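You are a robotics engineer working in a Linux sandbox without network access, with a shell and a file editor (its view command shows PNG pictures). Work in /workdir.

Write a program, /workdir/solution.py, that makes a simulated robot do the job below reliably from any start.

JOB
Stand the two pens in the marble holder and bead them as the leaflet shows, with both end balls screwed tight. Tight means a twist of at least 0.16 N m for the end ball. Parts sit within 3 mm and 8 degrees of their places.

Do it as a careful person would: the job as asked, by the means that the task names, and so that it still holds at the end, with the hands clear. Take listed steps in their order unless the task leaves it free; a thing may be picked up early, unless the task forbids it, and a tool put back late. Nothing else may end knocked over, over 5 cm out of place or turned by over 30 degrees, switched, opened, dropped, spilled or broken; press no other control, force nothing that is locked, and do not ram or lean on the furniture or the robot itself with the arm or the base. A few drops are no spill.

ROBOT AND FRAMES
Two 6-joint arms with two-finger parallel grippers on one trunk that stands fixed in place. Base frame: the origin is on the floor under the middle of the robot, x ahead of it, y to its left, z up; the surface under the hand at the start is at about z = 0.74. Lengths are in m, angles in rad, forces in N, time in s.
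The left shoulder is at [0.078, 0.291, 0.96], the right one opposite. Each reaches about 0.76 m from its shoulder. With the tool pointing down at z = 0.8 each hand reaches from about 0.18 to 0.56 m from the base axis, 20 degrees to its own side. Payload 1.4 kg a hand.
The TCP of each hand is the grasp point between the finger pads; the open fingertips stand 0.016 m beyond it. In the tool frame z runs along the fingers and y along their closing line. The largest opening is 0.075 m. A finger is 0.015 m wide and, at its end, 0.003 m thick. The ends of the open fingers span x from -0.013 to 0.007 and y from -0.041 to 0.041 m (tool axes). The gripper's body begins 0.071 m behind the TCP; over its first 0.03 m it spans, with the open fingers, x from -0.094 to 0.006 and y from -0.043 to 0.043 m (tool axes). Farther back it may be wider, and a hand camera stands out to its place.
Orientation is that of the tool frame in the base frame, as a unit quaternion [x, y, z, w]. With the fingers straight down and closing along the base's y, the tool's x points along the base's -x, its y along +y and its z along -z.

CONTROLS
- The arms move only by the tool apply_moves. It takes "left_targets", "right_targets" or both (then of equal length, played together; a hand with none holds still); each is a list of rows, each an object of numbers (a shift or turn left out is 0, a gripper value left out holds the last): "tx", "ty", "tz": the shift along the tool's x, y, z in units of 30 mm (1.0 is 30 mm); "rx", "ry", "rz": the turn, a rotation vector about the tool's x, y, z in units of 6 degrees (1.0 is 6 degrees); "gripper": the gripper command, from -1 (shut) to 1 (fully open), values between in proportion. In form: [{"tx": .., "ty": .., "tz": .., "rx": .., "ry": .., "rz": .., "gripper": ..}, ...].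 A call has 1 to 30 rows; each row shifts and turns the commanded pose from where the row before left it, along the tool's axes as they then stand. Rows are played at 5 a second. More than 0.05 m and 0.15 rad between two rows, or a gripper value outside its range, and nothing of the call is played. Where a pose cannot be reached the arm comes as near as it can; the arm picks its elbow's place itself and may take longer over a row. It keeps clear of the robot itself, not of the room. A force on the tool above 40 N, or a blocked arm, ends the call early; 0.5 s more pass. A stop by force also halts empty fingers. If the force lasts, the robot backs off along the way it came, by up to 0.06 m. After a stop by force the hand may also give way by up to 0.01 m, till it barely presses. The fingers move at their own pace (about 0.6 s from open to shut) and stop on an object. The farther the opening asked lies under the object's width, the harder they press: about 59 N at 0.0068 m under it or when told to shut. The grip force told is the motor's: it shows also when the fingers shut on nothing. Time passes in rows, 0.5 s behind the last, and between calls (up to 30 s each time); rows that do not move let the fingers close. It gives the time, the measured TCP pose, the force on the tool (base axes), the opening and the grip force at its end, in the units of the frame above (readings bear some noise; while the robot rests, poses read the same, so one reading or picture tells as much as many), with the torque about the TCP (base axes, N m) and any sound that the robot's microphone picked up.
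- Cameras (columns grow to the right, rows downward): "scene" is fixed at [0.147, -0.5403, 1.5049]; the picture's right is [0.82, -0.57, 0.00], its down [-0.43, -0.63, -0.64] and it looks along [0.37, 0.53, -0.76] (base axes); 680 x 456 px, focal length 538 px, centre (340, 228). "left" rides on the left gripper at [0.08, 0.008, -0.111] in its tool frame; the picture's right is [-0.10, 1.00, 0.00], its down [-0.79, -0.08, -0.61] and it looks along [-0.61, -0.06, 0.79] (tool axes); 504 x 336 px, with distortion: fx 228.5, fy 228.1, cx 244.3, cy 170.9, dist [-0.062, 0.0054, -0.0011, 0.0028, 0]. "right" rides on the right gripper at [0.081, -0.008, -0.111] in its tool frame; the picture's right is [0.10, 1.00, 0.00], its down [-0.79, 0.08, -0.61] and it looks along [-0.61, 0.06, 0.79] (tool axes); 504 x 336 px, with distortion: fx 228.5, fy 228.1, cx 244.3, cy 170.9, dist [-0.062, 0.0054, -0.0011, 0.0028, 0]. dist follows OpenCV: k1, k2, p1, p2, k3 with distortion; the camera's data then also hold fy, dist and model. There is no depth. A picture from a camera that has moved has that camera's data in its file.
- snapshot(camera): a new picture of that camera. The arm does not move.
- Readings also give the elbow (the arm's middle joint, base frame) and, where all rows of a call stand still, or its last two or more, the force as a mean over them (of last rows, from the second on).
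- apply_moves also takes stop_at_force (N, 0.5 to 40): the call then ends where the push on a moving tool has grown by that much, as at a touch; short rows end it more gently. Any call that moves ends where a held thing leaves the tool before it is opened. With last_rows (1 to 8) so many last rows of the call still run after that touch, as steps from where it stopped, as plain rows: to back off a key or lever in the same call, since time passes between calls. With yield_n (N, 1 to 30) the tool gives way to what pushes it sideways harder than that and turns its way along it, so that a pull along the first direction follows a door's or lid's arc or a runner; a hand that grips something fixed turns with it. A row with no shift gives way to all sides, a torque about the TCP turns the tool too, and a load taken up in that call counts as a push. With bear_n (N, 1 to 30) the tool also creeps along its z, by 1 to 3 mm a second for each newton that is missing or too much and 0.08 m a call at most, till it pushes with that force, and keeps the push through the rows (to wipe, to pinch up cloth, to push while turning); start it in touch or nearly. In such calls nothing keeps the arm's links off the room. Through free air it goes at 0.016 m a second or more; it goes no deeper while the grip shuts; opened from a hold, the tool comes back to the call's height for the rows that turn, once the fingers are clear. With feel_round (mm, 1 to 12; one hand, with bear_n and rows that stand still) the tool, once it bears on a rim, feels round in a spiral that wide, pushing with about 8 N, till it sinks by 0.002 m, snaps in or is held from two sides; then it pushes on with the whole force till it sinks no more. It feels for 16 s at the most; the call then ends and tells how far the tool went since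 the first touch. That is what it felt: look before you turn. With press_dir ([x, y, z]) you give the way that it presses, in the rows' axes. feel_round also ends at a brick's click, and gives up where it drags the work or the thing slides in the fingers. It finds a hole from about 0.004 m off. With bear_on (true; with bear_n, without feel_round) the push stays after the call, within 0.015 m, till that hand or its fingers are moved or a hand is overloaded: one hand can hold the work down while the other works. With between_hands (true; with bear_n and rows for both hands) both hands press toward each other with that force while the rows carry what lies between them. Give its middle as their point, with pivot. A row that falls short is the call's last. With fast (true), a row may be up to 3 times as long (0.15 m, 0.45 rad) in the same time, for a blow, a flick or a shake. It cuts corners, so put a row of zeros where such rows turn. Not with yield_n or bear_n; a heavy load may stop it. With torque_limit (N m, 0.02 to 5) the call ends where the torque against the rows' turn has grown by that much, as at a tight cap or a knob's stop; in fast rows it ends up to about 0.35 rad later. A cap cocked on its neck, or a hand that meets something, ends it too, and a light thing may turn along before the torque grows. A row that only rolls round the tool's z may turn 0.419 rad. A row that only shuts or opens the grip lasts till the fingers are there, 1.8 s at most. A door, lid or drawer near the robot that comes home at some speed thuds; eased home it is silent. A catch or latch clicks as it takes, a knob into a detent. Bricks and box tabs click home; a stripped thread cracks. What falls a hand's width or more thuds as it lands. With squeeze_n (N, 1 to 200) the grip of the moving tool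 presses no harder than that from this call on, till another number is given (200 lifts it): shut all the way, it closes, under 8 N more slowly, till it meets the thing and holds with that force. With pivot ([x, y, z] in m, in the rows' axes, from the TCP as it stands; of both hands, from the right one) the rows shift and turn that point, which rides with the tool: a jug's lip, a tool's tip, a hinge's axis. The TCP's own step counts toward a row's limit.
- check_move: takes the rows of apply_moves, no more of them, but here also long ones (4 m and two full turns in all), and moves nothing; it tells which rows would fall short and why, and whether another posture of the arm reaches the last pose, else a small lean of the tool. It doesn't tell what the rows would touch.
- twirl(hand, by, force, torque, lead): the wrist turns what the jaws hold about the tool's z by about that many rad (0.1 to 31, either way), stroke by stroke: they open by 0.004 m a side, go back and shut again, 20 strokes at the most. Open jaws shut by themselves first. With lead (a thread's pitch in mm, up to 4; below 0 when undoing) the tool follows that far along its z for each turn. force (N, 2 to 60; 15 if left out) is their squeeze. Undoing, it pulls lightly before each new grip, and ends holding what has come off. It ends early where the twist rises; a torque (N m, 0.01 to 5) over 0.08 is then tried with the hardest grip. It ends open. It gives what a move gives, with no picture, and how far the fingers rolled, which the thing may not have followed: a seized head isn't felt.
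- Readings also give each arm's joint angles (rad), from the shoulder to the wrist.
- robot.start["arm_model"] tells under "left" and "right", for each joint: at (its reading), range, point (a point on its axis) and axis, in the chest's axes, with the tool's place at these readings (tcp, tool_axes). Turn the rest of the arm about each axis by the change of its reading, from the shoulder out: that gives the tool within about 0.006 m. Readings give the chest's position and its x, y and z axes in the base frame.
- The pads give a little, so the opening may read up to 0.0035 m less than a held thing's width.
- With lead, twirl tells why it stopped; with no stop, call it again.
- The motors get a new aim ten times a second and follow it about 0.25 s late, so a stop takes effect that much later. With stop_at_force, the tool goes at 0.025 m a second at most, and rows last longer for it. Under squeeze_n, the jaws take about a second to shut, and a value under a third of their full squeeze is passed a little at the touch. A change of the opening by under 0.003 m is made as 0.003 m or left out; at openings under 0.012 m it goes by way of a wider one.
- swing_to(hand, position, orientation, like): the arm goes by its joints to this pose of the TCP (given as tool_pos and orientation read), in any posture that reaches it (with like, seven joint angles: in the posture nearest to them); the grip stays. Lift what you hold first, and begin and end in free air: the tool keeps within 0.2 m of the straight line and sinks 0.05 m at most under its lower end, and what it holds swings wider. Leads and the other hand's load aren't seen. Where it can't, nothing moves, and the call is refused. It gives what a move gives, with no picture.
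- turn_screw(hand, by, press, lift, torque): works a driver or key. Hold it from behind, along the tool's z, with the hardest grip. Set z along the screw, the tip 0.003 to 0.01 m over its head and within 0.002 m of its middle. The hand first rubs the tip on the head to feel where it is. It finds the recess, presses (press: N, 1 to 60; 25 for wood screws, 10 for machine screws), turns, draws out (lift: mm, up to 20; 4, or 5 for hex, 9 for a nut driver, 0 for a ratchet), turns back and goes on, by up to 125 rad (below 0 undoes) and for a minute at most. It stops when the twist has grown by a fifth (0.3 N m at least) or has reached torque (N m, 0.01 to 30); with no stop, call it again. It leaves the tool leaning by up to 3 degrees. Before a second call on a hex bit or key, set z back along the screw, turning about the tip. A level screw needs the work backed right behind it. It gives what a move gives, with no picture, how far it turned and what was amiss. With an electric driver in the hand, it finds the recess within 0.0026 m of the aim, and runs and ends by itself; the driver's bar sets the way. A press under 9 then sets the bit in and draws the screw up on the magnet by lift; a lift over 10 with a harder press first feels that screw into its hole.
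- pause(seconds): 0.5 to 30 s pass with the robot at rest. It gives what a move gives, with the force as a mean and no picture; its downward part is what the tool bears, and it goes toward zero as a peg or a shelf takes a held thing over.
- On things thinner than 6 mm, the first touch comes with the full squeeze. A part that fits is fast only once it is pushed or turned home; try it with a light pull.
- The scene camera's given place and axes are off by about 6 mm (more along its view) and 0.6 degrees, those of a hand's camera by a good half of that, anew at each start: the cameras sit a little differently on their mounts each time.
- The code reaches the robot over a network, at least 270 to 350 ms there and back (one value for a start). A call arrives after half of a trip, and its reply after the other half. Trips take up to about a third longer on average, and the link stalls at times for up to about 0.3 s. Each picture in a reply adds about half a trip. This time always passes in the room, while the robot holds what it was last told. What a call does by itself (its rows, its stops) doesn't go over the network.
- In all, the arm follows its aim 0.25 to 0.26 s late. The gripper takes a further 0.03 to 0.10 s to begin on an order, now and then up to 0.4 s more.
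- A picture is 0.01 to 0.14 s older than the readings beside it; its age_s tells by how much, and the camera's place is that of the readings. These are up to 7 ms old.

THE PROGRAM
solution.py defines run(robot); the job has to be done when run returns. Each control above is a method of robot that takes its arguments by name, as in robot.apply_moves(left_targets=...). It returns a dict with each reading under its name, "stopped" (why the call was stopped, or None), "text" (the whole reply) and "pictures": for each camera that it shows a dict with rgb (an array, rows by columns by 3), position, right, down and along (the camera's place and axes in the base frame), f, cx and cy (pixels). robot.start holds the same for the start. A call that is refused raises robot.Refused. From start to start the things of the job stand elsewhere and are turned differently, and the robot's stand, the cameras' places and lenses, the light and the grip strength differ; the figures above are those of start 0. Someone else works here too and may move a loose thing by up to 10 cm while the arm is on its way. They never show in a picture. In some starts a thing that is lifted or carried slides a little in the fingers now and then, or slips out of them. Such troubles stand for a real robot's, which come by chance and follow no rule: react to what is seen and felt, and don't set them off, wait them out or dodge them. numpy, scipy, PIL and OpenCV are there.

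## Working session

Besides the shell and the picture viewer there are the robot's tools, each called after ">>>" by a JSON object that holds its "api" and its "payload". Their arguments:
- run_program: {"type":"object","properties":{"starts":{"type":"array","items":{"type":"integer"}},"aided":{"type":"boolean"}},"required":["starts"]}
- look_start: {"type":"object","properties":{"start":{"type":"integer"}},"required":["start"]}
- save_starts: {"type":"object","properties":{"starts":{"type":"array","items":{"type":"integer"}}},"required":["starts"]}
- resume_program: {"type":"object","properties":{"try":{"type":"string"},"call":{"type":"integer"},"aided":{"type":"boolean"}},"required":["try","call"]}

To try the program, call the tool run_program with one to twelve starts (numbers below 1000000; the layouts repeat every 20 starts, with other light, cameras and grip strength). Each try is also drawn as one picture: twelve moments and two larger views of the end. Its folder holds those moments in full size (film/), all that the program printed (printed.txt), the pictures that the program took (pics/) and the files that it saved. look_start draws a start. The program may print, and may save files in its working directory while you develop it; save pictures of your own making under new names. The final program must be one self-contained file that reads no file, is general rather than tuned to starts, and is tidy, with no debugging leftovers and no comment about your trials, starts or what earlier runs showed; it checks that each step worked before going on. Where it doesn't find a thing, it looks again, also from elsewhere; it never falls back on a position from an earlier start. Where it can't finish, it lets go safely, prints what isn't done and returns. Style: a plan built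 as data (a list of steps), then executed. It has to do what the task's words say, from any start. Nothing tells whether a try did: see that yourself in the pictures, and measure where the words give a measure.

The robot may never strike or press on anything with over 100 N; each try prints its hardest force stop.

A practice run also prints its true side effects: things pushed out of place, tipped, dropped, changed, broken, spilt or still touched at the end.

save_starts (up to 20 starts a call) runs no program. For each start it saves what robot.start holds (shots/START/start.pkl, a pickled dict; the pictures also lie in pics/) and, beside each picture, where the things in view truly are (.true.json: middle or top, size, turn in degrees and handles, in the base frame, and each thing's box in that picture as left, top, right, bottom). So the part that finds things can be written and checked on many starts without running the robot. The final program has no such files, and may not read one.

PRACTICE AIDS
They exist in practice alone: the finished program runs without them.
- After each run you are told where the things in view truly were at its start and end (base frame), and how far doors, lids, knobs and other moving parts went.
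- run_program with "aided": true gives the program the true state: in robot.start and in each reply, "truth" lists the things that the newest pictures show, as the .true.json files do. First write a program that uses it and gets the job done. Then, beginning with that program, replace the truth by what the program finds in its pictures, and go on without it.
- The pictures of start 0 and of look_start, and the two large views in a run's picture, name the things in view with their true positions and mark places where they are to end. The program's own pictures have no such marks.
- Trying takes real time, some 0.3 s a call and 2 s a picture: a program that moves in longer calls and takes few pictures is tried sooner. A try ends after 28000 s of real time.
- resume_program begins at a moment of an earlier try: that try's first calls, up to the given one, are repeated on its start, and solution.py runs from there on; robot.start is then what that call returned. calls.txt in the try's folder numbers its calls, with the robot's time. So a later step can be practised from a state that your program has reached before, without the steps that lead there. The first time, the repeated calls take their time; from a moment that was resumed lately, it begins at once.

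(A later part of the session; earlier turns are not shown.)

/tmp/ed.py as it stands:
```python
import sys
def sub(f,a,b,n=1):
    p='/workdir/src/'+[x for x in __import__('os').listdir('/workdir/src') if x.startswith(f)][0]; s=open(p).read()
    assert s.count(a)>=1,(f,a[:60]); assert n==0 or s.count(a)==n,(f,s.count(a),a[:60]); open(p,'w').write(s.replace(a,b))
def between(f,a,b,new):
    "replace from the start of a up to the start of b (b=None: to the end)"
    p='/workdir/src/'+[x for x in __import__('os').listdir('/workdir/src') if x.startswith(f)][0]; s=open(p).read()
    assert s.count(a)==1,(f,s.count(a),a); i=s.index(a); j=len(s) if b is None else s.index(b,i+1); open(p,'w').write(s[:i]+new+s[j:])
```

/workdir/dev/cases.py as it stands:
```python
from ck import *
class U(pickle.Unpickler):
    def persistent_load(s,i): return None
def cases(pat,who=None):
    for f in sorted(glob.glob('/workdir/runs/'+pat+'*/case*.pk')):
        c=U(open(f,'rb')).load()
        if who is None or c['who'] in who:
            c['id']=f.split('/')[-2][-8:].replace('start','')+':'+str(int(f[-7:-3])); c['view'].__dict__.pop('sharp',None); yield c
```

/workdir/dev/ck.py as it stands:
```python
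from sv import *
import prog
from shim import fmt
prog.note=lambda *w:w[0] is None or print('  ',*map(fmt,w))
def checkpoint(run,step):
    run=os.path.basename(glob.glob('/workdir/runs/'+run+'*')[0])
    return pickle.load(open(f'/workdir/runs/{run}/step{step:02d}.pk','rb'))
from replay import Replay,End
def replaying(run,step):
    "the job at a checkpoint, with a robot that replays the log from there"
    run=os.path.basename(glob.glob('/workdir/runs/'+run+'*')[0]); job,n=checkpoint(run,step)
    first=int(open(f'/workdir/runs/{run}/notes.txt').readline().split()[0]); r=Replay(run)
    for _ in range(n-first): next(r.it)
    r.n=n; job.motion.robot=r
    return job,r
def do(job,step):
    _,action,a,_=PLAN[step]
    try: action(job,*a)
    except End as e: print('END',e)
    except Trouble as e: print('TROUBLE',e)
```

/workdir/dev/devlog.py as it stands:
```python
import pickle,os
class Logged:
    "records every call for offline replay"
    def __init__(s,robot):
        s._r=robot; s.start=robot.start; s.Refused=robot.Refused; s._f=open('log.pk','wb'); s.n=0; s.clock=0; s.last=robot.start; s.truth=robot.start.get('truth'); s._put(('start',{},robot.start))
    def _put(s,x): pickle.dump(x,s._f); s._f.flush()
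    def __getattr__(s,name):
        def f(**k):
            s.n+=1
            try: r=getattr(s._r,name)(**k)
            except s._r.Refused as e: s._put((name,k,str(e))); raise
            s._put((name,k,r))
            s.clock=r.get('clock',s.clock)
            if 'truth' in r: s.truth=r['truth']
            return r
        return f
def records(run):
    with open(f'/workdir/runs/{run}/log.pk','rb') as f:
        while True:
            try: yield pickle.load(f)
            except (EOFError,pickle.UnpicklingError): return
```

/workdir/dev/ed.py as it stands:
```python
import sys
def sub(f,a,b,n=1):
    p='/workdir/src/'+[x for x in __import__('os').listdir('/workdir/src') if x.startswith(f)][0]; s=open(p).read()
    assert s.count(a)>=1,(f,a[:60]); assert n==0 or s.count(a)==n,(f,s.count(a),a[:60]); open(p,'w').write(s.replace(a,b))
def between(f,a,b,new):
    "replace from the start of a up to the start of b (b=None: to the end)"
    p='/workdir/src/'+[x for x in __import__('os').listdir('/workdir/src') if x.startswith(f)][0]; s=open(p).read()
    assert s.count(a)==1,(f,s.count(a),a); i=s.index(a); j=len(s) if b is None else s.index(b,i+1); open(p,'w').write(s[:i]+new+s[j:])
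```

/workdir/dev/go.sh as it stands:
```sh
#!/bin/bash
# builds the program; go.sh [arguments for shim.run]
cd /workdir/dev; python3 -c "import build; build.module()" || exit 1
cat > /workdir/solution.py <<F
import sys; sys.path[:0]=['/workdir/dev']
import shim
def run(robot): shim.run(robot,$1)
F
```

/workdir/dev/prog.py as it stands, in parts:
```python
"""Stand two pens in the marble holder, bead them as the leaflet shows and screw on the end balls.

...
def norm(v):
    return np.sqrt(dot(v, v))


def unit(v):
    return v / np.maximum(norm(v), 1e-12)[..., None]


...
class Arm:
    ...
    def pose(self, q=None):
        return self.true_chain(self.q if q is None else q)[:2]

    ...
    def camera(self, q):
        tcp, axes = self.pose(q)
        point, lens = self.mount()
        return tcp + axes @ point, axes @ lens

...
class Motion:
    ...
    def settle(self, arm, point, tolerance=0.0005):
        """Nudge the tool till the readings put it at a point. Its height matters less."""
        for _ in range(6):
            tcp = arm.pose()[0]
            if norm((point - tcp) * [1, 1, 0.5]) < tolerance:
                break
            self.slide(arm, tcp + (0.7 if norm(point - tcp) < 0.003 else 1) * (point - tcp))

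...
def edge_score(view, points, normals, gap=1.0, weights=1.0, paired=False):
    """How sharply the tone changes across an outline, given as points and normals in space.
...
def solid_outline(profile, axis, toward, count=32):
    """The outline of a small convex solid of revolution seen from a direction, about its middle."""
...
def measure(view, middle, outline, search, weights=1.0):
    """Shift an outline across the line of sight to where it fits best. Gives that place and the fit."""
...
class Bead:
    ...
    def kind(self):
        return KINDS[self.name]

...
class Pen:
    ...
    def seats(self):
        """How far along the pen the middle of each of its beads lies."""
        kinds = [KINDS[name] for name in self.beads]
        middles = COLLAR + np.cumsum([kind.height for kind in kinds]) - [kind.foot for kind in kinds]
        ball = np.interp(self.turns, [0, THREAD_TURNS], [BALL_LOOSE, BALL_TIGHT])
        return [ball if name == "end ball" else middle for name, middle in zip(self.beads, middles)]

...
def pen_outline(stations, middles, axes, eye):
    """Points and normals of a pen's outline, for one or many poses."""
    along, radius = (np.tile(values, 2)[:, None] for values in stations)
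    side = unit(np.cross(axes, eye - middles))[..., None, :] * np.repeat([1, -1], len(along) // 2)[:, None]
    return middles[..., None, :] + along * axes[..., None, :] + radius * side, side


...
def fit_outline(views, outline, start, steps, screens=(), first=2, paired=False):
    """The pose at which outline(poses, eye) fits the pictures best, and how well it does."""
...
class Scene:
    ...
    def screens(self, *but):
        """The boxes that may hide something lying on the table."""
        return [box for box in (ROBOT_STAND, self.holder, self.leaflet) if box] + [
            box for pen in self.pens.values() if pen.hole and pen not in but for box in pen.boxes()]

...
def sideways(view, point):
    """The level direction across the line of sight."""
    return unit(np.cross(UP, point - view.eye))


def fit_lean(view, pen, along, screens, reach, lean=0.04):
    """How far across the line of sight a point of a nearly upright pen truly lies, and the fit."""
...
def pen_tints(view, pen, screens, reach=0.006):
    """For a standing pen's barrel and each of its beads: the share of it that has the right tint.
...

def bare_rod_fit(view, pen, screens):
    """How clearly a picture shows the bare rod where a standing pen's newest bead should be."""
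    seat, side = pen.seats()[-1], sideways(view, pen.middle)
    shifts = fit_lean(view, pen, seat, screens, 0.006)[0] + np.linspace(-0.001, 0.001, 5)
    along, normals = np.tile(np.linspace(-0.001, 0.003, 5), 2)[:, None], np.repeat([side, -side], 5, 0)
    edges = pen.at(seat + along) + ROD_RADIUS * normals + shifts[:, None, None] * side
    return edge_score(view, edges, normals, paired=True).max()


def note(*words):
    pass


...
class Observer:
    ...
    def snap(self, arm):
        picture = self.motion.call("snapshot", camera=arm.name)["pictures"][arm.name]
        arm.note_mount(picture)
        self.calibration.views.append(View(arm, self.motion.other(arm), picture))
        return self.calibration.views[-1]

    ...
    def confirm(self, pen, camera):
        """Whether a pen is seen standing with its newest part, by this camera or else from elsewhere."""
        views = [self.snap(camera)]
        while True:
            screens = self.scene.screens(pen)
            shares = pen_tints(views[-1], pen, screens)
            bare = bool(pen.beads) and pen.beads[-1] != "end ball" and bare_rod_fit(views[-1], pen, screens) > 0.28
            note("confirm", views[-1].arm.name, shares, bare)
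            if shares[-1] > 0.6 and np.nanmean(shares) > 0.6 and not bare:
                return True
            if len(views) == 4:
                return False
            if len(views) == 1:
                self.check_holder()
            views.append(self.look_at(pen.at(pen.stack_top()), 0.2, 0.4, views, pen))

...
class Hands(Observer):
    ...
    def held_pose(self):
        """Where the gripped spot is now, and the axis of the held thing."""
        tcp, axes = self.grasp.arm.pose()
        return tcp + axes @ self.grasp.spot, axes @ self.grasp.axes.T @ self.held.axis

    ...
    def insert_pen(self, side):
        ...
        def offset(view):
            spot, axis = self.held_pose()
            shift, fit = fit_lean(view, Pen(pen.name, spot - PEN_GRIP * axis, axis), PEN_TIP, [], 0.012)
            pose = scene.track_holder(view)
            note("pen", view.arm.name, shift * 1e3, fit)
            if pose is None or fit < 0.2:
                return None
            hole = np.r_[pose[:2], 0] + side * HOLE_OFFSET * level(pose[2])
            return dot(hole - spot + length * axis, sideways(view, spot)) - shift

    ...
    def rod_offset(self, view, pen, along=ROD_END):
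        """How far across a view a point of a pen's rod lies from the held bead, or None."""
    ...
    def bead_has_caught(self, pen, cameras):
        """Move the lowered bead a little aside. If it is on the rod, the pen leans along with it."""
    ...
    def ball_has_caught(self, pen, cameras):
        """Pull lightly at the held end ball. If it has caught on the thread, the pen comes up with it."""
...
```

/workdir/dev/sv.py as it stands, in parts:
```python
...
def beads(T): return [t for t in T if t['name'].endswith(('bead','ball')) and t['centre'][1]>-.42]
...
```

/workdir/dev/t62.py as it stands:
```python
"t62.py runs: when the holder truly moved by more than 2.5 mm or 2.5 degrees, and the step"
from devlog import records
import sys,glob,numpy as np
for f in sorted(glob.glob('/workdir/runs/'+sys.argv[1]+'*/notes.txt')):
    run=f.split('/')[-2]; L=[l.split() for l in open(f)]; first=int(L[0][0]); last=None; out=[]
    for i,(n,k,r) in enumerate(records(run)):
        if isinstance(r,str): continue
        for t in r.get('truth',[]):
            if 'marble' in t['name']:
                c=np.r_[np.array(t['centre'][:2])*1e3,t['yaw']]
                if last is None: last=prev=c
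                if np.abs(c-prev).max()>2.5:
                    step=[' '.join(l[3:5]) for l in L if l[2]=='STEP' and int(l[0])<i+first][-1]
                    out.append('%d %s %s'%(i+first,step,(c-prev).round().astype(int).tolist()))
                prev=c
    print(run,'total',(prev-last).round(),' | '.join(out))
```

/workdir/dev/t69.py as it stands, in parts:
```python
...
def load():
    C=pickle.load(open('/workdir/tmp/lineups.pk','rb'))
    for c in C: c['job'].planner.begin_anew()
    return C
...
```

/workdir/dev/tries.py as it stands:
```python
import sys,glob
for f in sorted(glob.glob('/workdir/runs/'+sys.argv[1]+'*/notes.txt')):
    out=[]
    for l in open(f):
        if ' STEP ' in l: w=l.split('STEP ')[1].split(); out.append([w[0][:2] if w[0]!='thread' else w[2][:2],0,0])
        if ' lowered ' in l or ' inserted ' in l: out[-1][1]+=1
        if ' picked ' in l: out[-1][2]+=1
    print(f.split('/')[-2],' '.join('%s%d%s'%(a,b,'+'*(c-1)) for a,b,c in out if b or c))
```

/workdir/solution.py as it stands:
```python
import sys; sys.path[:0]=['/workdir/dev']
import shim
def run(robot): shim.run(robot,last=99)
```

```bash
cd /workdir/dev; cat > t91.py <<'E'
"offsets of the lowered beads in 049, with the present source"
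from cases import *
prog.note=lambda *a:None
rows=[]
for d in sorted(glob.glob('/workdir/runs/049*/notes.txt')):
    run=d.split('/')[-2]; L=[l.split() for l in open(d)]
    said=[(int(l[0]),l[3],l[4]) for l in L if len(l)>4 and l[2]=='CAUGHT']; groups={}
    for c in cases(run,('bead_has_caught',)):
        n=int(c['id'].split(':')[1]); s=[s for s in said if s[0]>=n][0]; job,v=c['job'],c['view']; pen=job.scene.pens[c['step'][0]]
        g=groups.setdefault(s,[]); along=g[0][3] if g else job.held_pose()[0][2]-STANDING
        off=job.rod_offset(v,pen,along); g.append((n,np.nan if off is None else off*1e3,job.held.name,along))
    for s,g in groups.items(): rows.append((s[2],run[-3:],g[0][0],g[0][2],s[1],np.array([x[1] for x in g]).round(1)))
for r in sorted(rows,key=lambda r:r[:3]): print(*r)
E
python3 t91.py; python3 tries.py 047 | tail -15
```

```text
forced 162 140 pink round 0 [  1.6 -10.7  -3.1  -9.6]
forced 162 202 white disc 0 [-6.1  9.5  6.2  6.3]
forced 162 338 white disc 1 [-5.9 10.4  0.2  8.9]
forced 162 595 yellow hexagon 1 [-2.1 11.6  1.4  8.5]
forced 162 670 brown barrel 0 [  1.1 -10.1  -2.7  -8.1]
forced 165 196 pink round 0 [-2.   9.1  3.1  3.6]
forced 165 260 white disc 0 [  0.9 -22.4   3.8 -24.7]
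forced 165 330 green melon 0 [ 0.5  7.3 -3.5 11.7]
forced 165 432 white disc 0 [  5.  -19.2   4.5 -22. ]
forced 165 544 pink round 0 [-1.7  8.1 -6.2 11. ]
forced 173 185 pink round 1 [ 1.3 -9.9 -2.3 -6.5]
forced 173 252 white disc 0 [-1.7  8.5  4.8  5.2]
forced 173 403 white disc 0 [ 0.4  9.4 -4.3 13.5]
forced 173 462 pink round 0 [  0.4  -9.    3.6 -10.4]
forced 173 535 teal round 1 [-2.8  9.8  1.1  9. ]
forced 173 605 yellow hexagon 1 [-1.3  8.4  0.5  7.4]
forced 173 694 brown barrel 0 [  0.1 -10.2   nan  -8.3]
forced 176 191 pink round 1 [ 2.2 -9.4 -2.5 -8.9]
forced 176 260 white disc 0 [-0.2 10.8 -3.6 13.2]
forced 176 333 green melon 0 [  1.5 -10.6   5.2 -11.9]
forced 176 452 pink round 0 [  1.4 -10.1   5.  -13.2]
forced 176 588 yellow hexagon 0 [  0.2 -10.5   3.9 -12.4]
free 162 156 pink round 1 [ 0.6  0.1 -0.1  0.5]
free 162 221 white disc 1 [ 0.  -0.1 -0.6  0.5]
free 162 287 green melon 1 [-0.2  0.7  0.3 -0. ]
free 162 358 white disc 1 [ 0.   0.5 -0.1  0.9]
free 162 448 pink round 1 [-0.1 -0.3  0.5 -1. ]
free 162 551 teal round 1 [ 0.2  0.7 -0.7  1.3]
free 162 619 yellow hexagon 1 [0.4 1.1 0.2 0.7]
free 162 688 brown barrel 1 [-0.3  2.4  0.1  1.7]
free 162 759 orange hexagon 1 [-0.  -0.6  0.9 -1. ]
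free 165 211 pink round 1 [-0.2 -0.9  0.4 -1.7]
free 165 290 white disc 1 [-0.3 -2.   0.2 -1.7]
free 165 348 green melon 1 [ 0.1 -0.9  0.4 -1.4]
free 165 447 white disc 1 [  0.5 -10.3  -2.5  -7.1]
free 165 562 pink round 1 [ 0.2 -0.4  0.2 -0.7]
free 173 203 pink round 1 [0.2 0.6 0.5 0.3]
free 173 286 white disc 1 [ 0.6  3.7 -0.2 -0.5]
free 173 355 green melon 1 [ 0.2  0.2 -0.4  0.4]
free 173 418 white disc 1 [-0.4  0.8  0.2  1.1]
free 173 485 pink round 1 [ 0.9  0.1 -0.3  1. ]
free 173 556 teal round 1 [-0.3  0.5  0.2 -0.9]
free 173 651 yellow hexagon 1 [-0.7 -2.3  0.4 -2.8]
free 173 729 brown barrel 1 [-1.4  1.7  1.   0.8]
free 173 855 orange hexagon 1 [-0.   0.1  1.2 -0.8]
free 176 216 pink round 1 [-0.8  0.1  0.3 -0.3]
free 176 282 white disc 1 [-0.6 -0.7 -1.   0.7]
free 176 353 green melon 1 [ 0.1 -0.9 -0.7  0.5]
free 176 407 white disc 1 [-2.   0.1  0.5 -0.5]
free 176 482 pink round 1 [-0.2  0.6 -0.6  0.1]
free 176 538 teal round 1 [ 0.5 -0.5 -0.4 -0.2]
free 176 623 yellow hexagon 1 [-0.1  0.2 -0.2  0.7]
free 176 681 brown barrel 1 [-0.  -0.3  0.3 -0.5]
free 176 777 orange hexagon 0 [nan 1.7 nan 0.5]
free 176 796 orange hexagon 0 [nan 3.  nan 1.6]
free 176 816 orange hexagon 0 [nan 1.4 nan 1.4]
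free 176 847 orange hexagon 0 [ nan -6.7  nan -7.5]
free 176 935 orange hexagon 1 [-0.1  2.7 -0.6  2.7]
047_start141 st1 st1 pi2 wh1 gr2 wh1 pi2 te6 ye3 br4 or1 en0+++ en2 en1
047_start142 st1 st1 pi2 wh2 gr1 wh2 pi1 te2+ ye1 br1 or2 en2 en7
047_start145 st1 st4 pi1+ pi1 wh1 gr1 wh1+
047_start149 st1 st1 pi1 wh1 gr1 wh1 pi2 te1 ye1 br1 or2 en1 en8
047_start150 st1 st1 pi2+ wh8 gr1+ wh6 pi2 te3 ye1 br1 or3 en1 en1
047_start152 st1 st1 pi1 wh1 gr1 wh1 pi1 te2 ye1 br1 or1 en1 en1
047_start153 st0 st1 st1 pi2 wh1 gr2 wh3 pi1 te6 ye3 br1 or4 en1
047_start154 st1 st1 pi1 wh1 gr1 wh1 pi2 te1 ye1 br2 or1 en1 en1
047_start155 st1 st1 pi3 wh7 gr0 gr2 wh1 pi1 te2 ye1 br1 or1 en2 en1
047_start156 st0 st1 st1 pi2 wh1 gr2 wh2 pi1 te3 ye2 br1 or2
```

```bash
cd /workdir/dev; cat > e2.py <<'E'
from ed import *
between('p7','    def bead_has_caught(','    def ball_has_caught(','''    def bead_has_caught(self, pen, cameras):
        """Whether the rod runs through the lowered bead, and leans along when that is moved a little aside."""
        arm, spot = self.grasp.arm, self.held_pose()[0]
        tcp, axes = arm.pose()
        along = spot[2] - STANDING
        if along - self.held.kind.foot > ROD_END - 0.007:
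            return False

        def misses(camera, limit):
            offset = self.rod_offset(self.snap(camera), pen, along)
            note("through", camera.name, np.float64(offset) * 1e3)
            return [] if offset is None else [abs(offset) > limit]

        verdicts = [miss for camera, limit in zip(cameras, (0.003, 0.005)) for miss in misses(camera, limit)]
        if not any(verdicts):
            aside = np.copysign(TEST_SHIFT, dot(pen.middle - spot, axes[:, 1])) * axes[:, 1]
            self.motion.settle(arm, tcp + aside, 0.001)
            verdicts += misses(arm, 0.002)
            self.motion.settle(arm, tcp, 0.001)
        return bool(verdicts) and not any(verdicts)

''')
E
python3 e2.py; ./go.sh "last=99"; cat > t92.py <<'E'
"collects the confirm pictures"
from cases import *
prog.note=lambda *a:None
out=[]
for d in sorted(glob.glob('/workdir/runs/04[5679]*/notes.txt')):
    run=d.split('/')[-2]
    for c in cases(run,('confirm',)):
        job=c['job']; job.calibration.views=[]; job.calibration.marks=[]
        for b in job.scene.beads: b.mark.sightings=[]
        if len(c['step'])<3: continue
        for k in('open_area','clear_area','sharp'): c['view'].__dict__.pop(k,None)
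        c['truth']=None; c['run']=run; out.append(c)
pickle.dump(out,open('/workdir/tmp/confirms.pk','wb')); print(len(out))
E
python3 t92.py; grep -h confirm ../runs/049*165/notes.txt | head -20
```

```text
284
96 214 confirm right [1] False
133 278 confirm right [1] False
230 443 confirm left [1 1] False
300 539 confirm left [1 1 1] False
363 626 confirm left [1 1 1 1] False
457 783 confirm left [1 1 1 1 1] False
581 994 confirm left [1 1 1 1 0 0.667] True
587 1005 confirm right [1 1 0.867 1 0.133 1] True
589 1008 confirm right [1 1 0.933 1 0.133 0.933] True
591 1014 confirm right [1 1 1 1 0.133 1] True
```

```bash
cd /workdir/dev; cat > t93.py <<'E'
"features for confirming a white disc: true ones, and pictures from before it was put on"
from cases import *
prog.note=lambda *a:None
C=pickle.load(open('/workdir/tmp/confirms.pk','rb'))
def rod_at(view,pen,along,shift):
    side=sideways(view,pen.middle); shifts=shift+np.linspace(-0.001,0.001,5)
    al,normals=np.tile(along,2)[:,None],np.repeat([side,-side],len(along),0)
    return edge_score(view,pen.at(al)+ROD_RADIUS*normals+shifts[:,None,None]*side,normals,paired=True).max()
def feats(view,pen,screens):
    seat=pen.seats()[-1]; shift,fit=fit_lean(view,pen,seat,screens,0.01); side=sideways(view,pen.middle)
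    sh=pen_tints(view,replace(pen,middle=pen.middle+shift*side),screens,0.002)
    kind=KINDS[pen.beads[-1]]; toward=unit(view.eye-pen.at(seat)); P,N=solid_outline(kind.profile,UP,toward)
    found,edge=measure(view,pen.at(seat)+shift*side,(P,N),0.002)
    return [shift*1e3,fit,pen_tints(view,pen,screens)[-1],sh[-1],np.nanmean(sh),bare_rod_fit(view,pen,screens),rod_at(view,pen,seat+np.linspace(-0.001,0.003,5),shift),rod_at(view,pen,seat+np.linspace(0.010,0.018,5),shift),edge,norm(view.eye-pen.middle),np.degrees(np.arcsin(toward[2]))]
np.set_printoptions(linewidth=200,suppress=True)
R={0:[],1:[]}
for c in C:
    job,v=c['job'],c['view']; pen=job.scene.pens[c['step'][0]]; n=len(pen.beads)
    if pen.name!='gold' or n>4: continue
    truth=n in(2,4) and c['id'] not in('165:457',)
    if n in(1,3): pen=replace(pen,beads=pen.beads+['white disc'])
    R[int(truth)].append((c['run'][:3]+' '+c['id'],n,np.array(feats(v,pen,job.scene.screens(job.scene.pens['gold'])))))
    for k in('open_area','clear_area','sharp'): v.__dict__.pop(k,None)
print('shift fit oldtint tint mean oldbare bare above edge dist elev')
for t in(1,0):
    E=np.array([r[2] for r in R[t]]); print(t,len(E)); print(np.nanpercentile(E,[0,5,25,50,75,95,100],axis=0).round(2))
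    for r in R[t]:
        e=r[2]
        if (t and(e[3]<0.7 or e[6]>0.22 or e[7]<0.33)) or (not t and e[3]>0.5 and e[6]<0.36): print('  ',r[0],r[1],e.round(2))
E
python3 t93.py
```

```text
shift fit oldtint tint mean oldbare bare above edge dist elev
1 55
[[-3.83  0.36  0.2   0.2   0.65  0.04  0.04  0.23  0.2   0.18 -1.45]
 [-2.7   0.41  0.65  0.67  0.85  0.05  0.05  0.28  0.33  0.19 -1.14]
 [-1.    0.46  1.    1.    1.    0.09  0.09  0.33  0.41  0.2   5.59]
 [ 0.43  0.49  1.    1.    1.    0.1   0.1   0.4   0.47  0.21  7.1 ]
 [ 1.99  0.54  1.    1.    1.    0.13  0.13  0.49  0.53  0.22 13.5 ]
 [ 3.89  0.58  1.    1.    1.    0.18  0.18  0.58  0.59  0.25 15.96]
 [ 5.09  0.59  1.    1.    1.    0.31  0.31  0.61  0.61  0.26 22.27]]
   045 118:377 4 [-3.1   0.48  1.    1.    1.    0.07  0.07  0.29  0.41  0.21  7.  ]
   046 127:271 4 [-0.42  0.46  0.33  0.2   0.75  0.06  0.06  0.33  0.33  0.19 -0.89]
   046 132:183 2 [-1.77  0.47  0.67  0.67  0.89  0.07  0.07  0.3   0.43  0.21  6.01]
   046 132:277 4 [-0.82  0.47  0.2   0.27  0.73  0.16  0.16  0.32  0.4   0.21 -1.19]
   046 137:238 2 [1.7  0.4  1.   1.   1.   0.15 0.15 0.3  0.52 0.19 8.42]
   047 142:281 4 [-0.12  0.44  1.    1.    1.    0.09  0.09  0.29  0.47  0.18 -1.19]
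   047 145:361 2 [-2.53  0.4   1.    1.    1.    0.12  0.11  0.32  0.46  0.22  8.4 ]
   047 149:273 4 [ 0.43  0.59  0.8   0.67  0.92  0.19  0.19  0.52  0.55  0.21 -0.59]
   047 150:321 2 [ 0.77  0.45  1.    1.    1.    0.04  0.04  0.3   0.39  0.22 13.63]
   047 150:523 4 [3.08 0.45 1.   1.   1.   0.05 0.05 0.29 0.4  0.21 7.77]
   047 152:186 2 [-0.64  0.46  0.6   0.73  0.91  0.1   0.1   0.33  0.4   0.21  5.67]
   047 152:267 4 [-1.83  0.5   1.    1.    1.    0.05  0.05  0.33  0.33  0.22  7.93]
   047 153:232 2 [2.38 0.36 1.   1.   1.   0.22 0.23 0.23 0.35 0.2  6.8 ]
   047 153:342 4 [ 2.08  0.41  0.67  0.8   0.65  0.31  0.31  0.38  0.2   0.21 -0.21]
   047 155:254 2 [1.37 0.5  1.   1.   1.   0.1  0.1  0.29 0.53 0.21 5.78]
   047 156:251 2 [ 1.7   0.47  1.    1.    1.    0.06  0.06  0.26  0.31  0.26 22.27]
   049 162:369 4 [ 5.09  0.49  1.    1.    1.    0.17  0.16  0.31  0.51  0.21 -0.97]
   049 173:295 2 [0.99 0.44 1.   1.   1.   0.11 0.11 0.27 0.46 0.21 5.74]
0 58
[[-9.73  0.34  0.2   0.2   0.33  0.13  0.09  0.24  0.14  0.19 -1.23]
 [-2.85  0.4   0.4   0.4   0.76  0.21  0.17  0.25  0.22  0.19 -0.18]
 [-1.56  0.44  0.75  0.75  0.91  0.4   0.4   0.38  0.26  0.19  3.95]
 [-0.01  0.47  1.    1.    0.98  0.47  0.47  0.44  0.31  0.21  8.48]
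 [ 0.89  0.51  1.    1.    1.    0.53  0.54  0.53  0.38  0.22 14.62]
 [ 4.09  0.55  1.    1.    1.    0.64  0.64  0.6   0.45  0.25 18.46]
 [ 6.38  0.58  1.    1.    1.    0.65  0.65  0.66  0.5   0.26 25.6 ]]
   045 100:164 1 [0.56 0.43 1.   1.   1.   0.22 0.22 0.24 0.35 0.21 6.59]
   046 122:264 3 [-0.96  0.45  1.    0.93  0.96  0.31  0.31  0.39  0.29  0.21  0.56]
   046 132:235 3 [-2.44  0.41  1.    1.    0.95  0.3   0.3   0.35  0.36  0.19  1.44]
   047 145:236 1 [-9.73  0.34  0.93  1.    0.33  0.37  0.09  0.4   0.31  0.22  9.72]
   047 145:318 1 [-1.82  0.38  0.87  0.93  0.96  0.22  0.22  0.45  0.33  0.21 19.03]
   047 145:397 3 [-1.73  0.39  1.    1.    1.    0.13  0.13  0.26  0.26  0.22  3.09]
   047 153:279 3 [0.87 0.46 0.87 0.87 0.76 0.32 0.32 0.54 0.14 0.19 0.96]
   049 162:298 3 [-0.32  0.41  1.    1.    1.    0.16  0.16  0.27  0.24  0.19 -0.06]
   049 165:363 3 [4.26 0.44 1.   1.   1.   0.35 0.35 0.24 0.25 0.21 0.03]
   049 165:457 4 [6.38 0.44 1.   1.   1.   0.25 0.25 0.27 0.28 0.24 8.51]
   049 173:365 3 [-2.08  0.43  1.    1.    1.    0.18  0.18  0.32  0.25  0.19 -0.88]
```

```bash
cd /workdir/dev; cat > e3.py <<'E'
from ed import *
between('p4','def bare_rod_fit(','def note(','''def bead_lead(view, pen, screens):
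    """How much more clearly a picture shows the outline of a standing pen's newest bead than the bare rod."""
    seat, side = pen.seats()[-1], sideways(view, pen.middle)
    middle = pen.at(seat) + fit_lean(view, pen, seat, screens, 0.009)[0] * side
    along, normals = np.tile(np.linspace(-0.001, 0.003, 5), 2)[:, None], np.repeat([side, -side], 5, 0)
    rod = middle + along * UP + ROD_RADIUS * normals + np.linspace(-0.001, 0.001, 5)[:, None, None] * side
    outline = solid_outline(KINDS[pen.beads[-1]].profile, UP, unit(view.eye - middle))
    return measure(view, middle, outline, 0.002)[1] - edge_score(view, rod, normals, paired=True).max()


''')
E
python3 e3.py; ./go.sh "last=99"; cat > t94.py <<'E'
"bead_lead for all kinds"
from cases import *
prog.note=lambda *a:None
C=pickle.load(open('/workdir/tmp/confirms.pk','rb')); R={}
for c in C:
    job,v=c['job'],c['view']; pen=job.scene.pens[c['step'][0]]; n=len(pen.beads); S=job.scene.screens(pen)
    if pen.beads[-1]=='end ball': continue
    for truth,p in [(1,pen)]+([(0,replace(pen,beads=pen.beads+[BEADS[pen.name][n]]))] if n<len(BEADS[pen.name]) else []):
        sh=pen_tints(v,p,S); R.setdefault((p.beads[-1],truth),[]).append((c['run'][:3]+' '+c['id'],bead_lead(v,p,S),sh[-1],np.nanmean(sh)))
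    for k in('open_area','clear_area','sharp'): v.__dict__.pop(k,None)
for k,r in sorted(R.items()):
    E=np.array([x[1:] for x in r]); print(k,len(E),'lead',np.percentile(E[:,0],[0,5,25,50,75,95,100]).round(2),'tint ok',(E[:,1]>0.6).sum())
    for x in r:
        if (k[1] and(x[1]<0.2 or not x[2]>0.6)) or (not k[1] and x[1]>0.1 and x[2]>0.6): print('     ',x[0],np.round(x[1:],2))
E
python3 t94.py
```

```text
('brown barrel', 0) 26 lead [-0.41 -0.38 -0.26 -0.18 -0.06  0.05  0.15] tint ok 4
      045 100:454 [0.15 0.67 0.92]
('brown barrel', 1) 26 lead [0.27 0.35 0.39 0.46 0.54 0.58 0.58] tint ok 26
('green melon', 0) 28 lead [-0.36 -0.34 -0.2  -0.13 -0.07  0.01  0.1 ] tint ok 0
('green melon', 1) 28 lead [-0.06  0.37  0.4   0.46  0.48  0.53  0.57] tint ok 28
      047 153:279 [-0.06  1.    0.73]
('orange hexagon', 0) 26 lead [-0.36 -0.3  -0.2  -0.09  0.02  0.13  0.24] tint ok 0
('orange hexagon', 1) 25 lead [0.1  0.27 0.4  0.49 0.53 0.56 0.59] tint ok 24
      046 122:550 [0.1  0.   0.56]
('pink round', 0) 28 lead [-0.36 -0.33 -0.21 -0.13 -0.07  0.05  0.07] tint ok 5
('pink round', 1) 56 lead [-0.24  0.18  0.42  0.47  0.54  0.58  0.6 ] tint ok 55
      047 145:236 [-0.15  0.27  0.63]
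      047 153:393 [-0.19  1.    0.62]
      049 165:581 [-0.24  0.67  0.78]
('teal round', 1) 26 lead [0.32 0.38 0.46 0.49 0.51 0.55 0.59] tint ok 26
('white disc', 0) 57 lead [-0.4  -0.33 -0.23 -0.15 -0.05  0.11  0.22] tint ok 44
      045 100:164 [0.13 1.   1.  ]
      047 145:236 [0.22 0.93 0.71]
      047 145:318 [0.11 0.87 0.96]
      047 145:397 [0.14 1.   1.  ]
('white disc', 1) 56 lead [-0.12  0.17  0.31  0.37  0.42  0.46  0.51] tint ok 53
      045 118:291 [0.2 1.  1. ]
      046 123:200 [0.19 1.   1.  ]
      046 127:271 [0.27 0.33 0.76]
      046 132:277 [0.25 0.2  0.73]
      047 152:186 [0.3  0.6  0.87]
      047 153:232 [0.12 1.   1.  ]
      047 153:342 [-0.12  0.67  0.65]
      049 165:457 [0.04 1.   1.  ]
('yellow hexagon', 0) 26 lead [-0.41 -0.36 -0.22 -0.21 -0.15 -0.07 -0.03] tint ok 0
('yellow hexagon', 1) 26 lead [0.42 0.42 0.47 0.51 0.55 0.59 0.59] tint ok 26
```

```bash
cd /workdir/dev; cat > e4.py <<'E'
from ed import *
sub('p6','''            bare = bool(pen.beads) and pen.beads[-1] != "end ball" and bare_rod_fit(views[-1], pen, screens) > 0.28
''','''            bare = bool(pen.beads) and pen.beads[-1] != "end ball" and bead_lead(views[-1], pen, screens) < 0.16
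''')
E
python3 e4.py; ./go.sh "last=99"; cat > t95.py <<'E'
"the new fit_lean against the old one, for held pens and barrels"
from cases import *
got={}
def note(*w): got[w[0]]=w[1:]
prog.note=note
def old(view, pen, along, screens, reach):
    stations, side = pen.stations(), sideways(view, pen.middle)
    points, normals = pen_outline(stations, pen.middle, pen.axis, view.eye)
    levers = np.tile(stations[0] - along, 2)
    share = np.stack([1 - levers / levers[0], levers / levers[0]])
    shifts, fit = fit_outline([view], lambda shifts, _: (points + (shifts @ share)[..., None] * side, normals), np.zeros(2), [0.0006, 0.0006], screens, int(reach / 0.0006), True)
    return shifts[0], fit
E=[]
for c in cases('04[5679]',('line_up',)):
    job,v=c['job'],c['view']
    if not isinstance(job.held,Pen): continue
    spot,axis=job.held_pose(); p=Pen(job.held.name,spot-PEN_GRIP*axis,axis)
    a=old(v,p,PEN_TIP,[],0.012); b=fit_lean(v,p,PEN_TIP,[],0.012); d=fit_lean(v,p,PEN_TIP,[],0.012,0.08); E.append([*a,*b,*d])
    if abs(a[0]-b[0])>0.0015 or abs(b[0]-d[0])>0.001: print(c['id'],(np.array(E[-1])*([1e3,1]*3)).round(2))
E=np.array(E); print(len(E),np.percentile(E[:,1::2],[0,5,50],axis=0).round(2),np.percentile(abs(E[:,0]-E[:,2])*1e3,[50,90,100]))
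E
python3 t95.py
```

```text
106:68 [ 1.78  0.49 -0.67  0.49 -0.59  0.49]
145:96 [5.76 0.33 3.17 0.41 0.97 0.47]
145:98 [5.98 0.36 4.11 0.39 0.55 0.44]
80 [[0.33 0.39 0.44]
 [0.48 0.48 0.48]
 [0.58 0.58 0.58]] [0.34 1.17 2.6 ]
```

```bash
cd /workdir/dev; grep -n "PRINT\|STEP\|hardship\|shift\|barred" ../runs/049*176/notes.txt | cut -c1-150 | head -70; python3 t62.py 049_start176
```

```text
2:0 0 STEP survey
14:44 74 STEP check_holder
17:47 105 STEP find_hidden
21:64 153 STEP bring_holder_in_reach
22:64 153 hardship 23
23:64 153 shift (array([-0.02976748, -0.0037279 ,  0.27925268]), np.float64(2.859863826190155))
29:92 238 STEP clear_the_way
31:92 238 STEP stand gold 1
44:124 307 STEP stand purple -1
58:153 364 STEP thread gold pink round 0
118:225 460 STEP thread gold white disc 1
173:292 556 STEP thread gold green melon 2
227:364 648 STEP thread gold white disc 3
267:417 719 STEP thread gold pink round 4
325:493 810 STEP thread purple teal round 0
365:551 895 STEP thread purple yellow hexagon 1
438:633 1001 STEP thread purple brown barrel 2
484:692 1078 STEP thread purple orange hexagon 3
639:863 1270 PRINT Trouble: the left arm cannot reach along the line.
640:863 1270 STEP thread purple orange hexagon 3
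644:878 1310 hardship 22.4
672:945 1435 STEP thread gold end ball 5
674:952 1453 PRINT Trouble: the end ball is out of reach.
675:952 1453 STEP thread gold end ball 5
677:956 1464 hardship 22.4
679:961 1479 PRINT Trouble: the end ball is out of reach.
680:961 1479 STEP thread gold end ball 5
682:965 1491 hardship 22.5
684:970 1506 PRINT Trouble: the end ball is out of reach.
685:970 1506 STEP thread gold end ball 5
687:974 1517 hardship 4.93
720:1030 1604 STEP tighten gold
764:1225 2056 STEP thread purple end ball 4
798:1281 2145 STEP tighten purple
816:1346 2268 PRINT Trouble: the left arm cannot reach along the line.
817:1346 2268 STEP tighten purple
819:1354 2288 hardship 2.55
836:1427 2404 PRINT Trouble: the left hand missed the purple pen's end ball.
837:1427 2404 STEP tighten purple
840:1438 2431 hardship 2.9
860:1526 2616 PRINT Trouble: the left arm cannot reach along the line.
861:1526 2616 STEP tighten purple
863:1534 2636 hardship 3.05
881:1605 2750 PRINT Trouble: the left hand missed the purple pen's end ball.
882:1605 2750 STEP tighten purple
885:1615 2772 hardship 2.99
916:1738 3035 STEP inspect
920:1745 3048 PRINT Both pens stand beaded in the holder, with their end balls tight.
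049_start176 total [-21. -18.  28.] 76 bring_holder_in_reach [-1, 1, 3] | 77 bring_holder_in_reach [-5, 3, 5] | 78 bring_holder_in_reach [-7, 2, 6] | 79 bring_holder_in_reach [-5, 0, 3] | 1345 tighten purple [1, -3, 0] | 1420 tighten purple [-2, -2, 3] | 1598 tighten purple [-1, -3, 2]
```

```bash
cd /workdir/dev; python3 - <<'E'
from ed import *
sub('p7','PEN_TIP, [], 0.012)','PEN_TIP, [], 0.012, 0.08)')
E
sed -n '14,30p;636,690p;798,920p' ../runs/049*176/notes.txt | grep -v " bead \| rod \| track " | cut -c1-150
```

```text
44 74 STEP check_holder
47 105 CHECKPOINT 2 cpu 27
47 105 STEP find_hidden
55 129 beads [('end ball', [1.3, 1.5, 2.4])]
64 153 examined end ball [0.644 0.039 0.75] [0 0 1] 0.0658 4
64 153 CHECKPOINT 3 cpu 28
64 153 STEP bring_holder_in_reach
64 153 hardship 23
64 153 shift (array([-0.02976748, -0.0037279 ,  0.27925268]), np.float64(2.859863826190155))
92 238 holder [0.6 0 -1.3] 0.484 0.216 0.203 0.203 0.105
92 238 CHECKPOINT 4 cpu 40
92 238 STEP clear_the_way
92 238 CHECKPOINT 5 cpu 45
855 1259 moved nan nan [-0.5 -4.2 -0.1] [2.2 -1 24.1]
861 1266 CAUGHT 0 free orange hexagon -50.4
863 1270 PRINT Trouble: the left arm cannot reach along the line.
863 1270 STEP thread purple orange hexagon 3
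874 1304 stopped stopped in row 4 (left hand): the force on the tool changed by as much as was asked; the commanded pose now lies on the row's line, a
875 1305 stopped stopped in row 3 (left hand): the force on the tool changed by as much as was asked; the commanded pose now lies on the row's line, a
878 1310 hardship 22.4
887 1335 examined orange hexagon [0.465 -0.236 0.749] [0.654 -0.382 0.653] -0.177 4
898 1355 picked orange hexagon right [-1.3 -0 10.2] 17.8
912 1388 examined orange hexagon [0.36 -0.018 0.749] [0 0 1] 0.112 2
924 1410 picked orange hexagon left [2.3 -0 11.5] 18.2
924 1410 watched 0.0548 0.0306 -50.1 4
931 1421 line up [-0.978 0.589 -0.422]
933 1424 before [0.2 -0.2 -5.6] [0.642 -0.767 0]
934 1426 lowered 1.16 [5.1 -2.8 1.4] [-0.3 0.4 -27.8]
936 1426 unmoved -0.0986 2.72
939 1428 moved -0.65 2.85 [-0 5 0.1] [-4.7 1.5 -0.6]
941 1431 CAUGHT 1 free orange hexagon -45.2
945 1435 confirm right [1 0.933 1 1 1] False
945 1435 CHECKPOINT 16 cpu 88
945 1435 STEP thread gold end ball 5
952 1453 examined end ball [0.643 0.038 0.75] [0 0 1] 0.0449 2
952 1453 PRINT Trouble: the end ball is out of reach.
952 1453 STEP thread gold end ball 5
956 1464 hardship 22.4
961 1479 examined end ball [0.643 0.038 0.75] [0 0 1] 0.0202 2
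961 1479 PRINT Trouble: the end ball is out of reach.
961 1479 STEP thread gold end ball 5
965 1491 hardship 22.5
970 1506 examined end ball [0.643 0.039 0.751] [0 0 1] 0.0382 2
970 1506 PRINT Trouble: the end ball is out of reach.
970 1506 STEP thread gold end ball 5
974 1517 hardship 4.93
979 1532 examined end ball [0.643 0.038 0.75] [0 0 1] 0.0306 2
989 1554 stopped stopped in row 2 (left hand): the force on the tool changed by as much as was asked; the commanded pose now lies on the row's line, a
990 1555 stopped stopped in row 4 (left hand): the force on the tool changed by as much as was asked; the commanded pose now lies on the row's line, a
1281 2145 STEP tighten purple
1291 2164 ball at [572 2.5 913.3] [0.409 -0.755 -0.209]
1296 2176 barrel 0.353 0.605
1303 2185 holding 10 [-1.5 0.2 0.8]
1306 2191 trimmed 0 19
1316 2202 ball at [571.1 2.3 914] [-0.89 -0.204 0.666]
1317 2204 stopped stopped in row 2 (left hand): the force on the tool changed by as much as was asked; the commanded pose now lies on the row's line, 
1318 2205 stopped stopped in row 3 (left hand): the force on the tool changed by as much as was asked; the commanded pose now lies on the row's line, 
1319 2207 stopped stopped in row 4 (left hand): the force on the tool changed by as much as was asked; the commanded pose now lies on the row's line, 
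1324 2219 stroke 0.25 0 13.6 60.1 [-4.3 1.9 0.6] 0.09 10
1331 2236 stroke 0.499 0 13.6 60.2 [-9.4 1.9 -1.9] 0.11 10
1341 2257 stroke 0.749 0 13.6 60 [-4.3 2.3 -0.5] 0.06 10
1346 2268 PRINT Trouble: the left arm cannot reach along the line.
1346 2268 STEP tighten purple
1354 2288 hardship 2.55
1363 2301 ball at [574.6 -6.9 912.7] [1.1 -6.1 -0.4]
1368 2313 barrel 0.727 0.592
1372 2318 holding 10 [0.2 0.4 1.8]
1384 2335 ball at [572.6 -6.1 912.5] [-1.9 0.8 -0.2]
1395 2349 stopped stopped in row 4 (left hand): the torque grew by the amount asked; the commanded pose is now the measured one
1395 2349 stroke 0.773 1 13.6 60 [-2.9 3.6 -1.4] -0.03 10
1406 2363 stopped stopped in row 4 (left hand): the torque grew by the amount asked; the commanded pose is now the measured one
1406 2363 stroke 0.804 1 13.2 60.3 [-4.4 4.5 -2.1] -0.04 10
1417 2382 stroke 1.03 0 13.6 60.1 [-6.7 3 2.3] 0.05 10
1427 2404 PRINT Trouble: the left hand missed the purple pen's end ball.
1427 2404 STEP tighten purple
1433 2418 stopped None
1438 2431 hardship 2.9
1446 2443 ball at [573.5 -10.7 912.5] [0.5 -2.5 -0.5]
1451 2456 barrel 0.485 0.594
1459 2466 holding 10 [2.8 0.9 0.3]
1462 2472 trimmed 0 18
1472 2482 ball at [572.8 -11.2 913.4] [-0.66 -0.492 0.95]
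1476 2493 stroke 1.26 0 13.6 59.5 [-5.5 2.8 -0.9] 0.08 10
1481 2507 stroke 1.5 0 13.6 59.8 [-4.8 3.1 0.6] 0.08 10
1487 2522 stroke 1.73 0 13.6 60.2 [-13.2 5 -0.3] 0.05 10
1492 2536 stroke 1.97 0 13.6 60 [-6 2.8 0.6] 0.08 10
1498 2552 stroke 2.21 0 13.6 59.4 [-8.1 2.8 1.3] 0.07 10
1503 2567 stroke 2.44 0 13.4 59.9 [-10.7 5.1 -0.4] 0.06 10
1510 2584 stroke 2.67 0 13.4 60.1 [-7.5 3.7 -1.2] 0.07 10
1520 2603 stroke 2.91 0 13.6 59.7 [-4.1 3.1 2.2] 0.04 10
1526 2616 PRINT Trouble: the left arm cannot reach along the line.
1526 2616 STEP tighten purple
1534 2636 hardship 3.05
1542 2648 ball at [574.9 -16.8 911.4] [1.5 -5.6 -0.6]
1547 2660 barrel 0.163 0.632
1550 2664 holding 10 [1.9 0 -0.1]
1555 2670 trimmed -1 16
1563 2681 ball at [574.5 -15.3 910.3] [-0.4 1.6 -1.1]
1573 2694 stopped stopped in row 3 (left hand): the torque grew by the amount asked; the commanded pose is now the measured one
1573 2694 stroke 2.93 1 13.4 60.4 [-4.3 4.5 -1.6] -0.05 10
1584 2708 stopped stopped in row 5 (left hand): the torque grew by the amount asked; the commanded pose is now the measured one
1584 2708 stroke 2.96 1 13.2 59.4 [-4.6 3.2 -2.1] -0.05 10
1595 2726 stroke 3.17 0 13.6 60.2 [-5.2 1.7 1.4] 0.06 10
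1605 2750 PRINT Trouble: the left hand missed the purple pen's end ball.
1605 2750 STEP tighten purple
1610 2761 stopped None
1615 2772 hardship 2.99
1623 2785 ball at [574.4 -20.1 911.7] [0.228 -0.582 -0.24]
1628 2798 barrel -0.0792 0.627
1631 2802 holding 10 [-1 -1.2 1.1]
1636 2808 trimmed -1 18
1644 2819 ball at [575.1 -20.1 910.9] [0.692 0.077 -0.76]
1650 2834 stroke 3.41 0 13.6 59.7 [10.1 -2.2 1.7] 0.04 10
1658 2850 stroke 3.64 0 13.4 60.4 [-9.4 2.4 0.8] 0.06 10
1664 2864 stroke 3.88 0 13.4 60.2 [-11.5 2.9 -0.7] 0.03 10
1669 2878 stroke 4.11 0 13.6 60.2 [-5 0.8 -0.3] 0.06 10
1675 2896 stroke 4.35 0 13.6 60.2 [-6.7 1 -1] 0.06 10
1681 2911 stroke 4.58 0 13.6 59.8 [-5.8 1.4 -0.4] 0.09 10
1687 2926 stroke 4.82 0 13.4 60.2 [-8.3 1.5 -0.8] 0.07 10
1692 2940 stroke 5.05 0 13.4 60.7 [-4.7 0.7 -1] 0.06 10
1699 2957 stroke 5.28 0 13.6 59.7 [-6.3 1.6 -0.1] 0.07 10
1707 2975 stroke 5.52 0 13.6 59.5 [-4.9 0.6 -0.7] 0.08 10
1714 2994 stopped stopped in row 21 (left hand): the torque grew by the amount asked; the commanded pose is now the measured one
1714 2994 stroke 5.73 1 13.4 59.8 [4.6 -1.7 1.2] -0.03 10
1719 3003 stopped stopped in row 3 (left hand): the torque grew by the amount asked; the commanded pose is now the measured one
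1719 3003 stroke 5.74 1 13.6 59.8 [-5.4 5.4 -1.3] -0.12 10
1725 3010 stopped stopped in row 3 (left hand): the torque grew by the amount asked; the commanded pose is now the measured one
1725 3010 stroke 5.74 1 13.6 60.2 [-5.4 5.4 -0.8] -0.12 10
1730 3017 stopped stopped in row 2 (left hand): the torque grew by the amount asked; the commanded pose is now the measured one
1730 3017 stroke 5.75 1 13.6 60.3 [-2 3 -4.1] 0.12 10
1738 3035 CHECKPOINT 20 cpu 129
1738 3035 STEP inspect
1742 3041 confirm left [1 1 1 1 1 1 1] False
1743 3041 confirm left [0.667 1 1 1 1 0.933] False
1745 3048 PRINT Both pens stand beaded in the holder, with their end balls tight.
```

```bash
cd /workdir/dev; cat t67.py; python3 t67.py 049_start176 1331 1348 | cut -c1-200;  python3 t67.py 049_start176 1414 1428 | cut -c1-200
```

```text
from ck import *
run,a,b=sys.argv[1],int(sys.argv[2]),int(sys.argv[3])
first=int(open(f'/workdir/runs/{run}/notes.txt').readline().split()[0])
for i,(n,k,r) in enumerate(records(run)):
    if a<=i+first<=b and not isinstance(r,str) and n=='apply_moves':
        side=[s for s in('left','right') if s+'_targets' in k][0]; rows=k[side+'_targets']
        print(i+first,side,len(rows),'cmd',np.round([sum(x.get(c,0) for x in rows)*30 for c in('tx','ty','tz')],1),(np.array(r[side+'_tool_pos'])*1e3).round(1),r[side+'_wrist_force'],k.get('stop_at_force'),(r['stopped'] or '')[:30],np.round(r[side+'_joint angles'],2))
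1331 left 24 cmd [-1.7  7.4 -3.2] [565.6   4.5 918.6] [-9.4, 1.9, -1.9] None  [ 0.39  0.92  0.    0.88  0.74  0.89 -0.72]
1332 left 1 cmd [0 0 0] [565.8   5.  918.9] [-1.3, 0.5, 0.4] None  [ 0.39  0.92  0.    0.88  0.74  0.89 -0.72]
1333 left 15 cmd [ 1.9 -6.7  3.8] [562.4  -2.1 918.4] [1.7, -2.1, 2.7] None  [0.67 0.92 0.   0.88 0.74 2.21 0.69]
1334 left 3 cmd [ 2.5  1.9 -0.3] [561.6  -2.3 917.3] [-6.1, 7.4, -0.5] None  [0.67 0.9  0.   0.94 0.69 2.22 0.71]
1335 left 1 cmd [ 0.8  1.3 -0.2] [561.7  -2.  917.7] [3.8, -2.0, 2.5] None  [0.67 0.89 0.   0.94 0.69 2.22 0.71]
1336 left 1 cmd [ 1.1  1.1 -0.1] [561.5  -1.7 918.2] [9.6, -6.3, 2.1] None  [0.67 0.88 0.   0.96 0.67 2.22 0.71]
1337 left 1 cmd [1.3 0.9 0.2] [561.4  -1.3 917.3] [3.7, -2.6, 2.7] None  [0.67 0.88 0.   0.98 0.66 2.22 0.71]
1338 left 1 cmd [ 0.8  0.6 -0.2] [561.1  -1.4 917.4] [8.3, -6.5, 3.5] None  [0.67 0.87 0.   0.99 0.65 2.22 0.72]
1339 left 1 cmd [0.8 0.6 0. ] [560.2  -0.5 916.6] [7.1, -5.5, 3.4] None  [0.67 0.86 0.   1.01 0.64 2.22 0.72]
1340 left 1 cmd [0 0 0] [559.9  -2.1 915.8] [4.6, -3.5, 2.8] None  [0.67 0.86 0.   1.01 0.63 2.2  0.71]
1341 left 24 cmd [-2.1 11.1 -4. ] [560.8   6.1 916.8] [-4.3, 2.3, -0.5] None  [ 0.38  0.87  0.    1.    0.65  0.88 -0.71]
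1342 left 1 cmd [0 0 0] [558.7   6.8 915. ] [-4.1, 2.2, -0.7] None  [ 0.38  0.87  0.    1.    0.66  0.88 -0.71]
1343 left 15 cmd [  1.9 -10.4   4.8] [548.4   5.9 910.9] [-9.6, 9.5, 0.8] None  [0.67 0.85 0.   1.02 0.69 2.19 0.67]
1344 left 4 cmd [-10.7  -9.1   3.6] [550.3   6.7 911.4] [-11.4, 8.7, 4.7] None  [0.67 0.9  0.   0.92 0.78 2.21 0.69]
1345 left 6 cmd [-8.8 -9.7  2.4] [552.8   5.6 912.6] [-16.7, 13.3, 3.1] None  [0.67 0.99 0.   0.74 0.92 2.21 0.69]
1346 left 7 cmd [-6.5 -7.8  1.4] [554.3   4.3 914.1] [-18.9, 12.7, 3.9] None  [0.67 1.07 0.   0.56 1.03 2.21 0.68]
1348 right 1 cmd [0 0 0] [571.3 -15.6 806.6] [4.3, -0.9, -1.5] None  [ 0.3   1.02  0.    1.36 -0.1   0.62 -0.5 ]
1414 left 1 cmd [ 1.2  0.3 -0.2] [562.9  -8.7 916.1] [4.6, -1.1, 3.9] None  [0.66 0.81 0.   1.13 0.47 2.11 0.53]
1415 left 1 cmd [ 1.1  0.3 -0.2] [562.8  -8.8 915.9] [5.0, -1.8, 5.8] None  [0.66 0.81 0.   1.14 0.46 2.11 0.54]
1416 left 1 cmd [0 0 0] [561.   -8.4 914.7] [-2.9, 3.8, 0.7] None  [0.66 0.81 0.   1.13 0.47 2.11 0.54]
1417 left 22 cmd [-2.3  9.3 -0.9] [562.9  -4.9 915.7] [-6.7, 3.0, 2.3] None  [ 0.4   0.91  0.    0.94  0.67  0.88 -0.7 ]
1418 left 1 cmd [0 0 0] [561.2  -5.6 913.7] [-3.1, 1.0, 1.3] None  [ 0.4   0.91  0.    0.94  0.67  0.88 -0.7 ]
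1419 left 14 cmd [ 1.6 -9.7  1.2] [547.1  15.  908.2] [-1.3, 3.5, 9.0] None  [0.66 0.79 0.   1.16 0.56 2.15 0.48]
1420 left 5 cmd [-13.9 -24.4   4.3] [549.5   9.5 907.9] [-7.9, 8.5, 10.5] None  [0.66 0.83 0.   1.08 0.62 2.13 0.5 ]
1421 left 8 cmd [-10.7 -19.6   4.8] [550.3   7.9 908.7] [-13.9, 17.3, 9.7] None  [0.66 0.88 0.   0.98 0.71 2.13 0.5 ]
1422 left 9 cmd [ -6.6 -14.7   2.4] [550.5   7.7 908.8] [-12.6, 15.3, 8.1] None  [0.66 0.88 0.   0.97 0.71 2.13 0.5 ]
1423 left 8 cmd [-0.5 -8.4 -1.3] [550.6   7.6 908.8] [-11.9, 14.9, 7.9] None  [0.66 0.88 0.   0.97 0.71 2.13 0.5 ]
1424 left 8 cmd [ 5.3 -2.2 -4.8] [550.5   7.  909. ] [-3.8, 10.4, 9.9] None  [0.66 0.86 0.   1.   0.68 2.14 0.5 ]
1425 left 8 cmd [ 9.8  3.7 -7.1] [549.    6.7 909.1] [1.1, 9.8, 6.3] None  [0.67 0.81 0.   1.12 0.57 2.16 0.53]
1426 left 7 cmd [12.3  8.2 -7.7] [545.9   7.1 908.1] [2.7, 9.8, 2.1] None  [0.68 0.75 0.   1.25 0.45 2.17 0.55]
1427 left 1 cmd [0 0 0] [542.7  -7.7 908.1] [-0.3, 5.2, 1.8] None  [0.68 0.75 0.   1.24 0.44 2.12 0.56]
```

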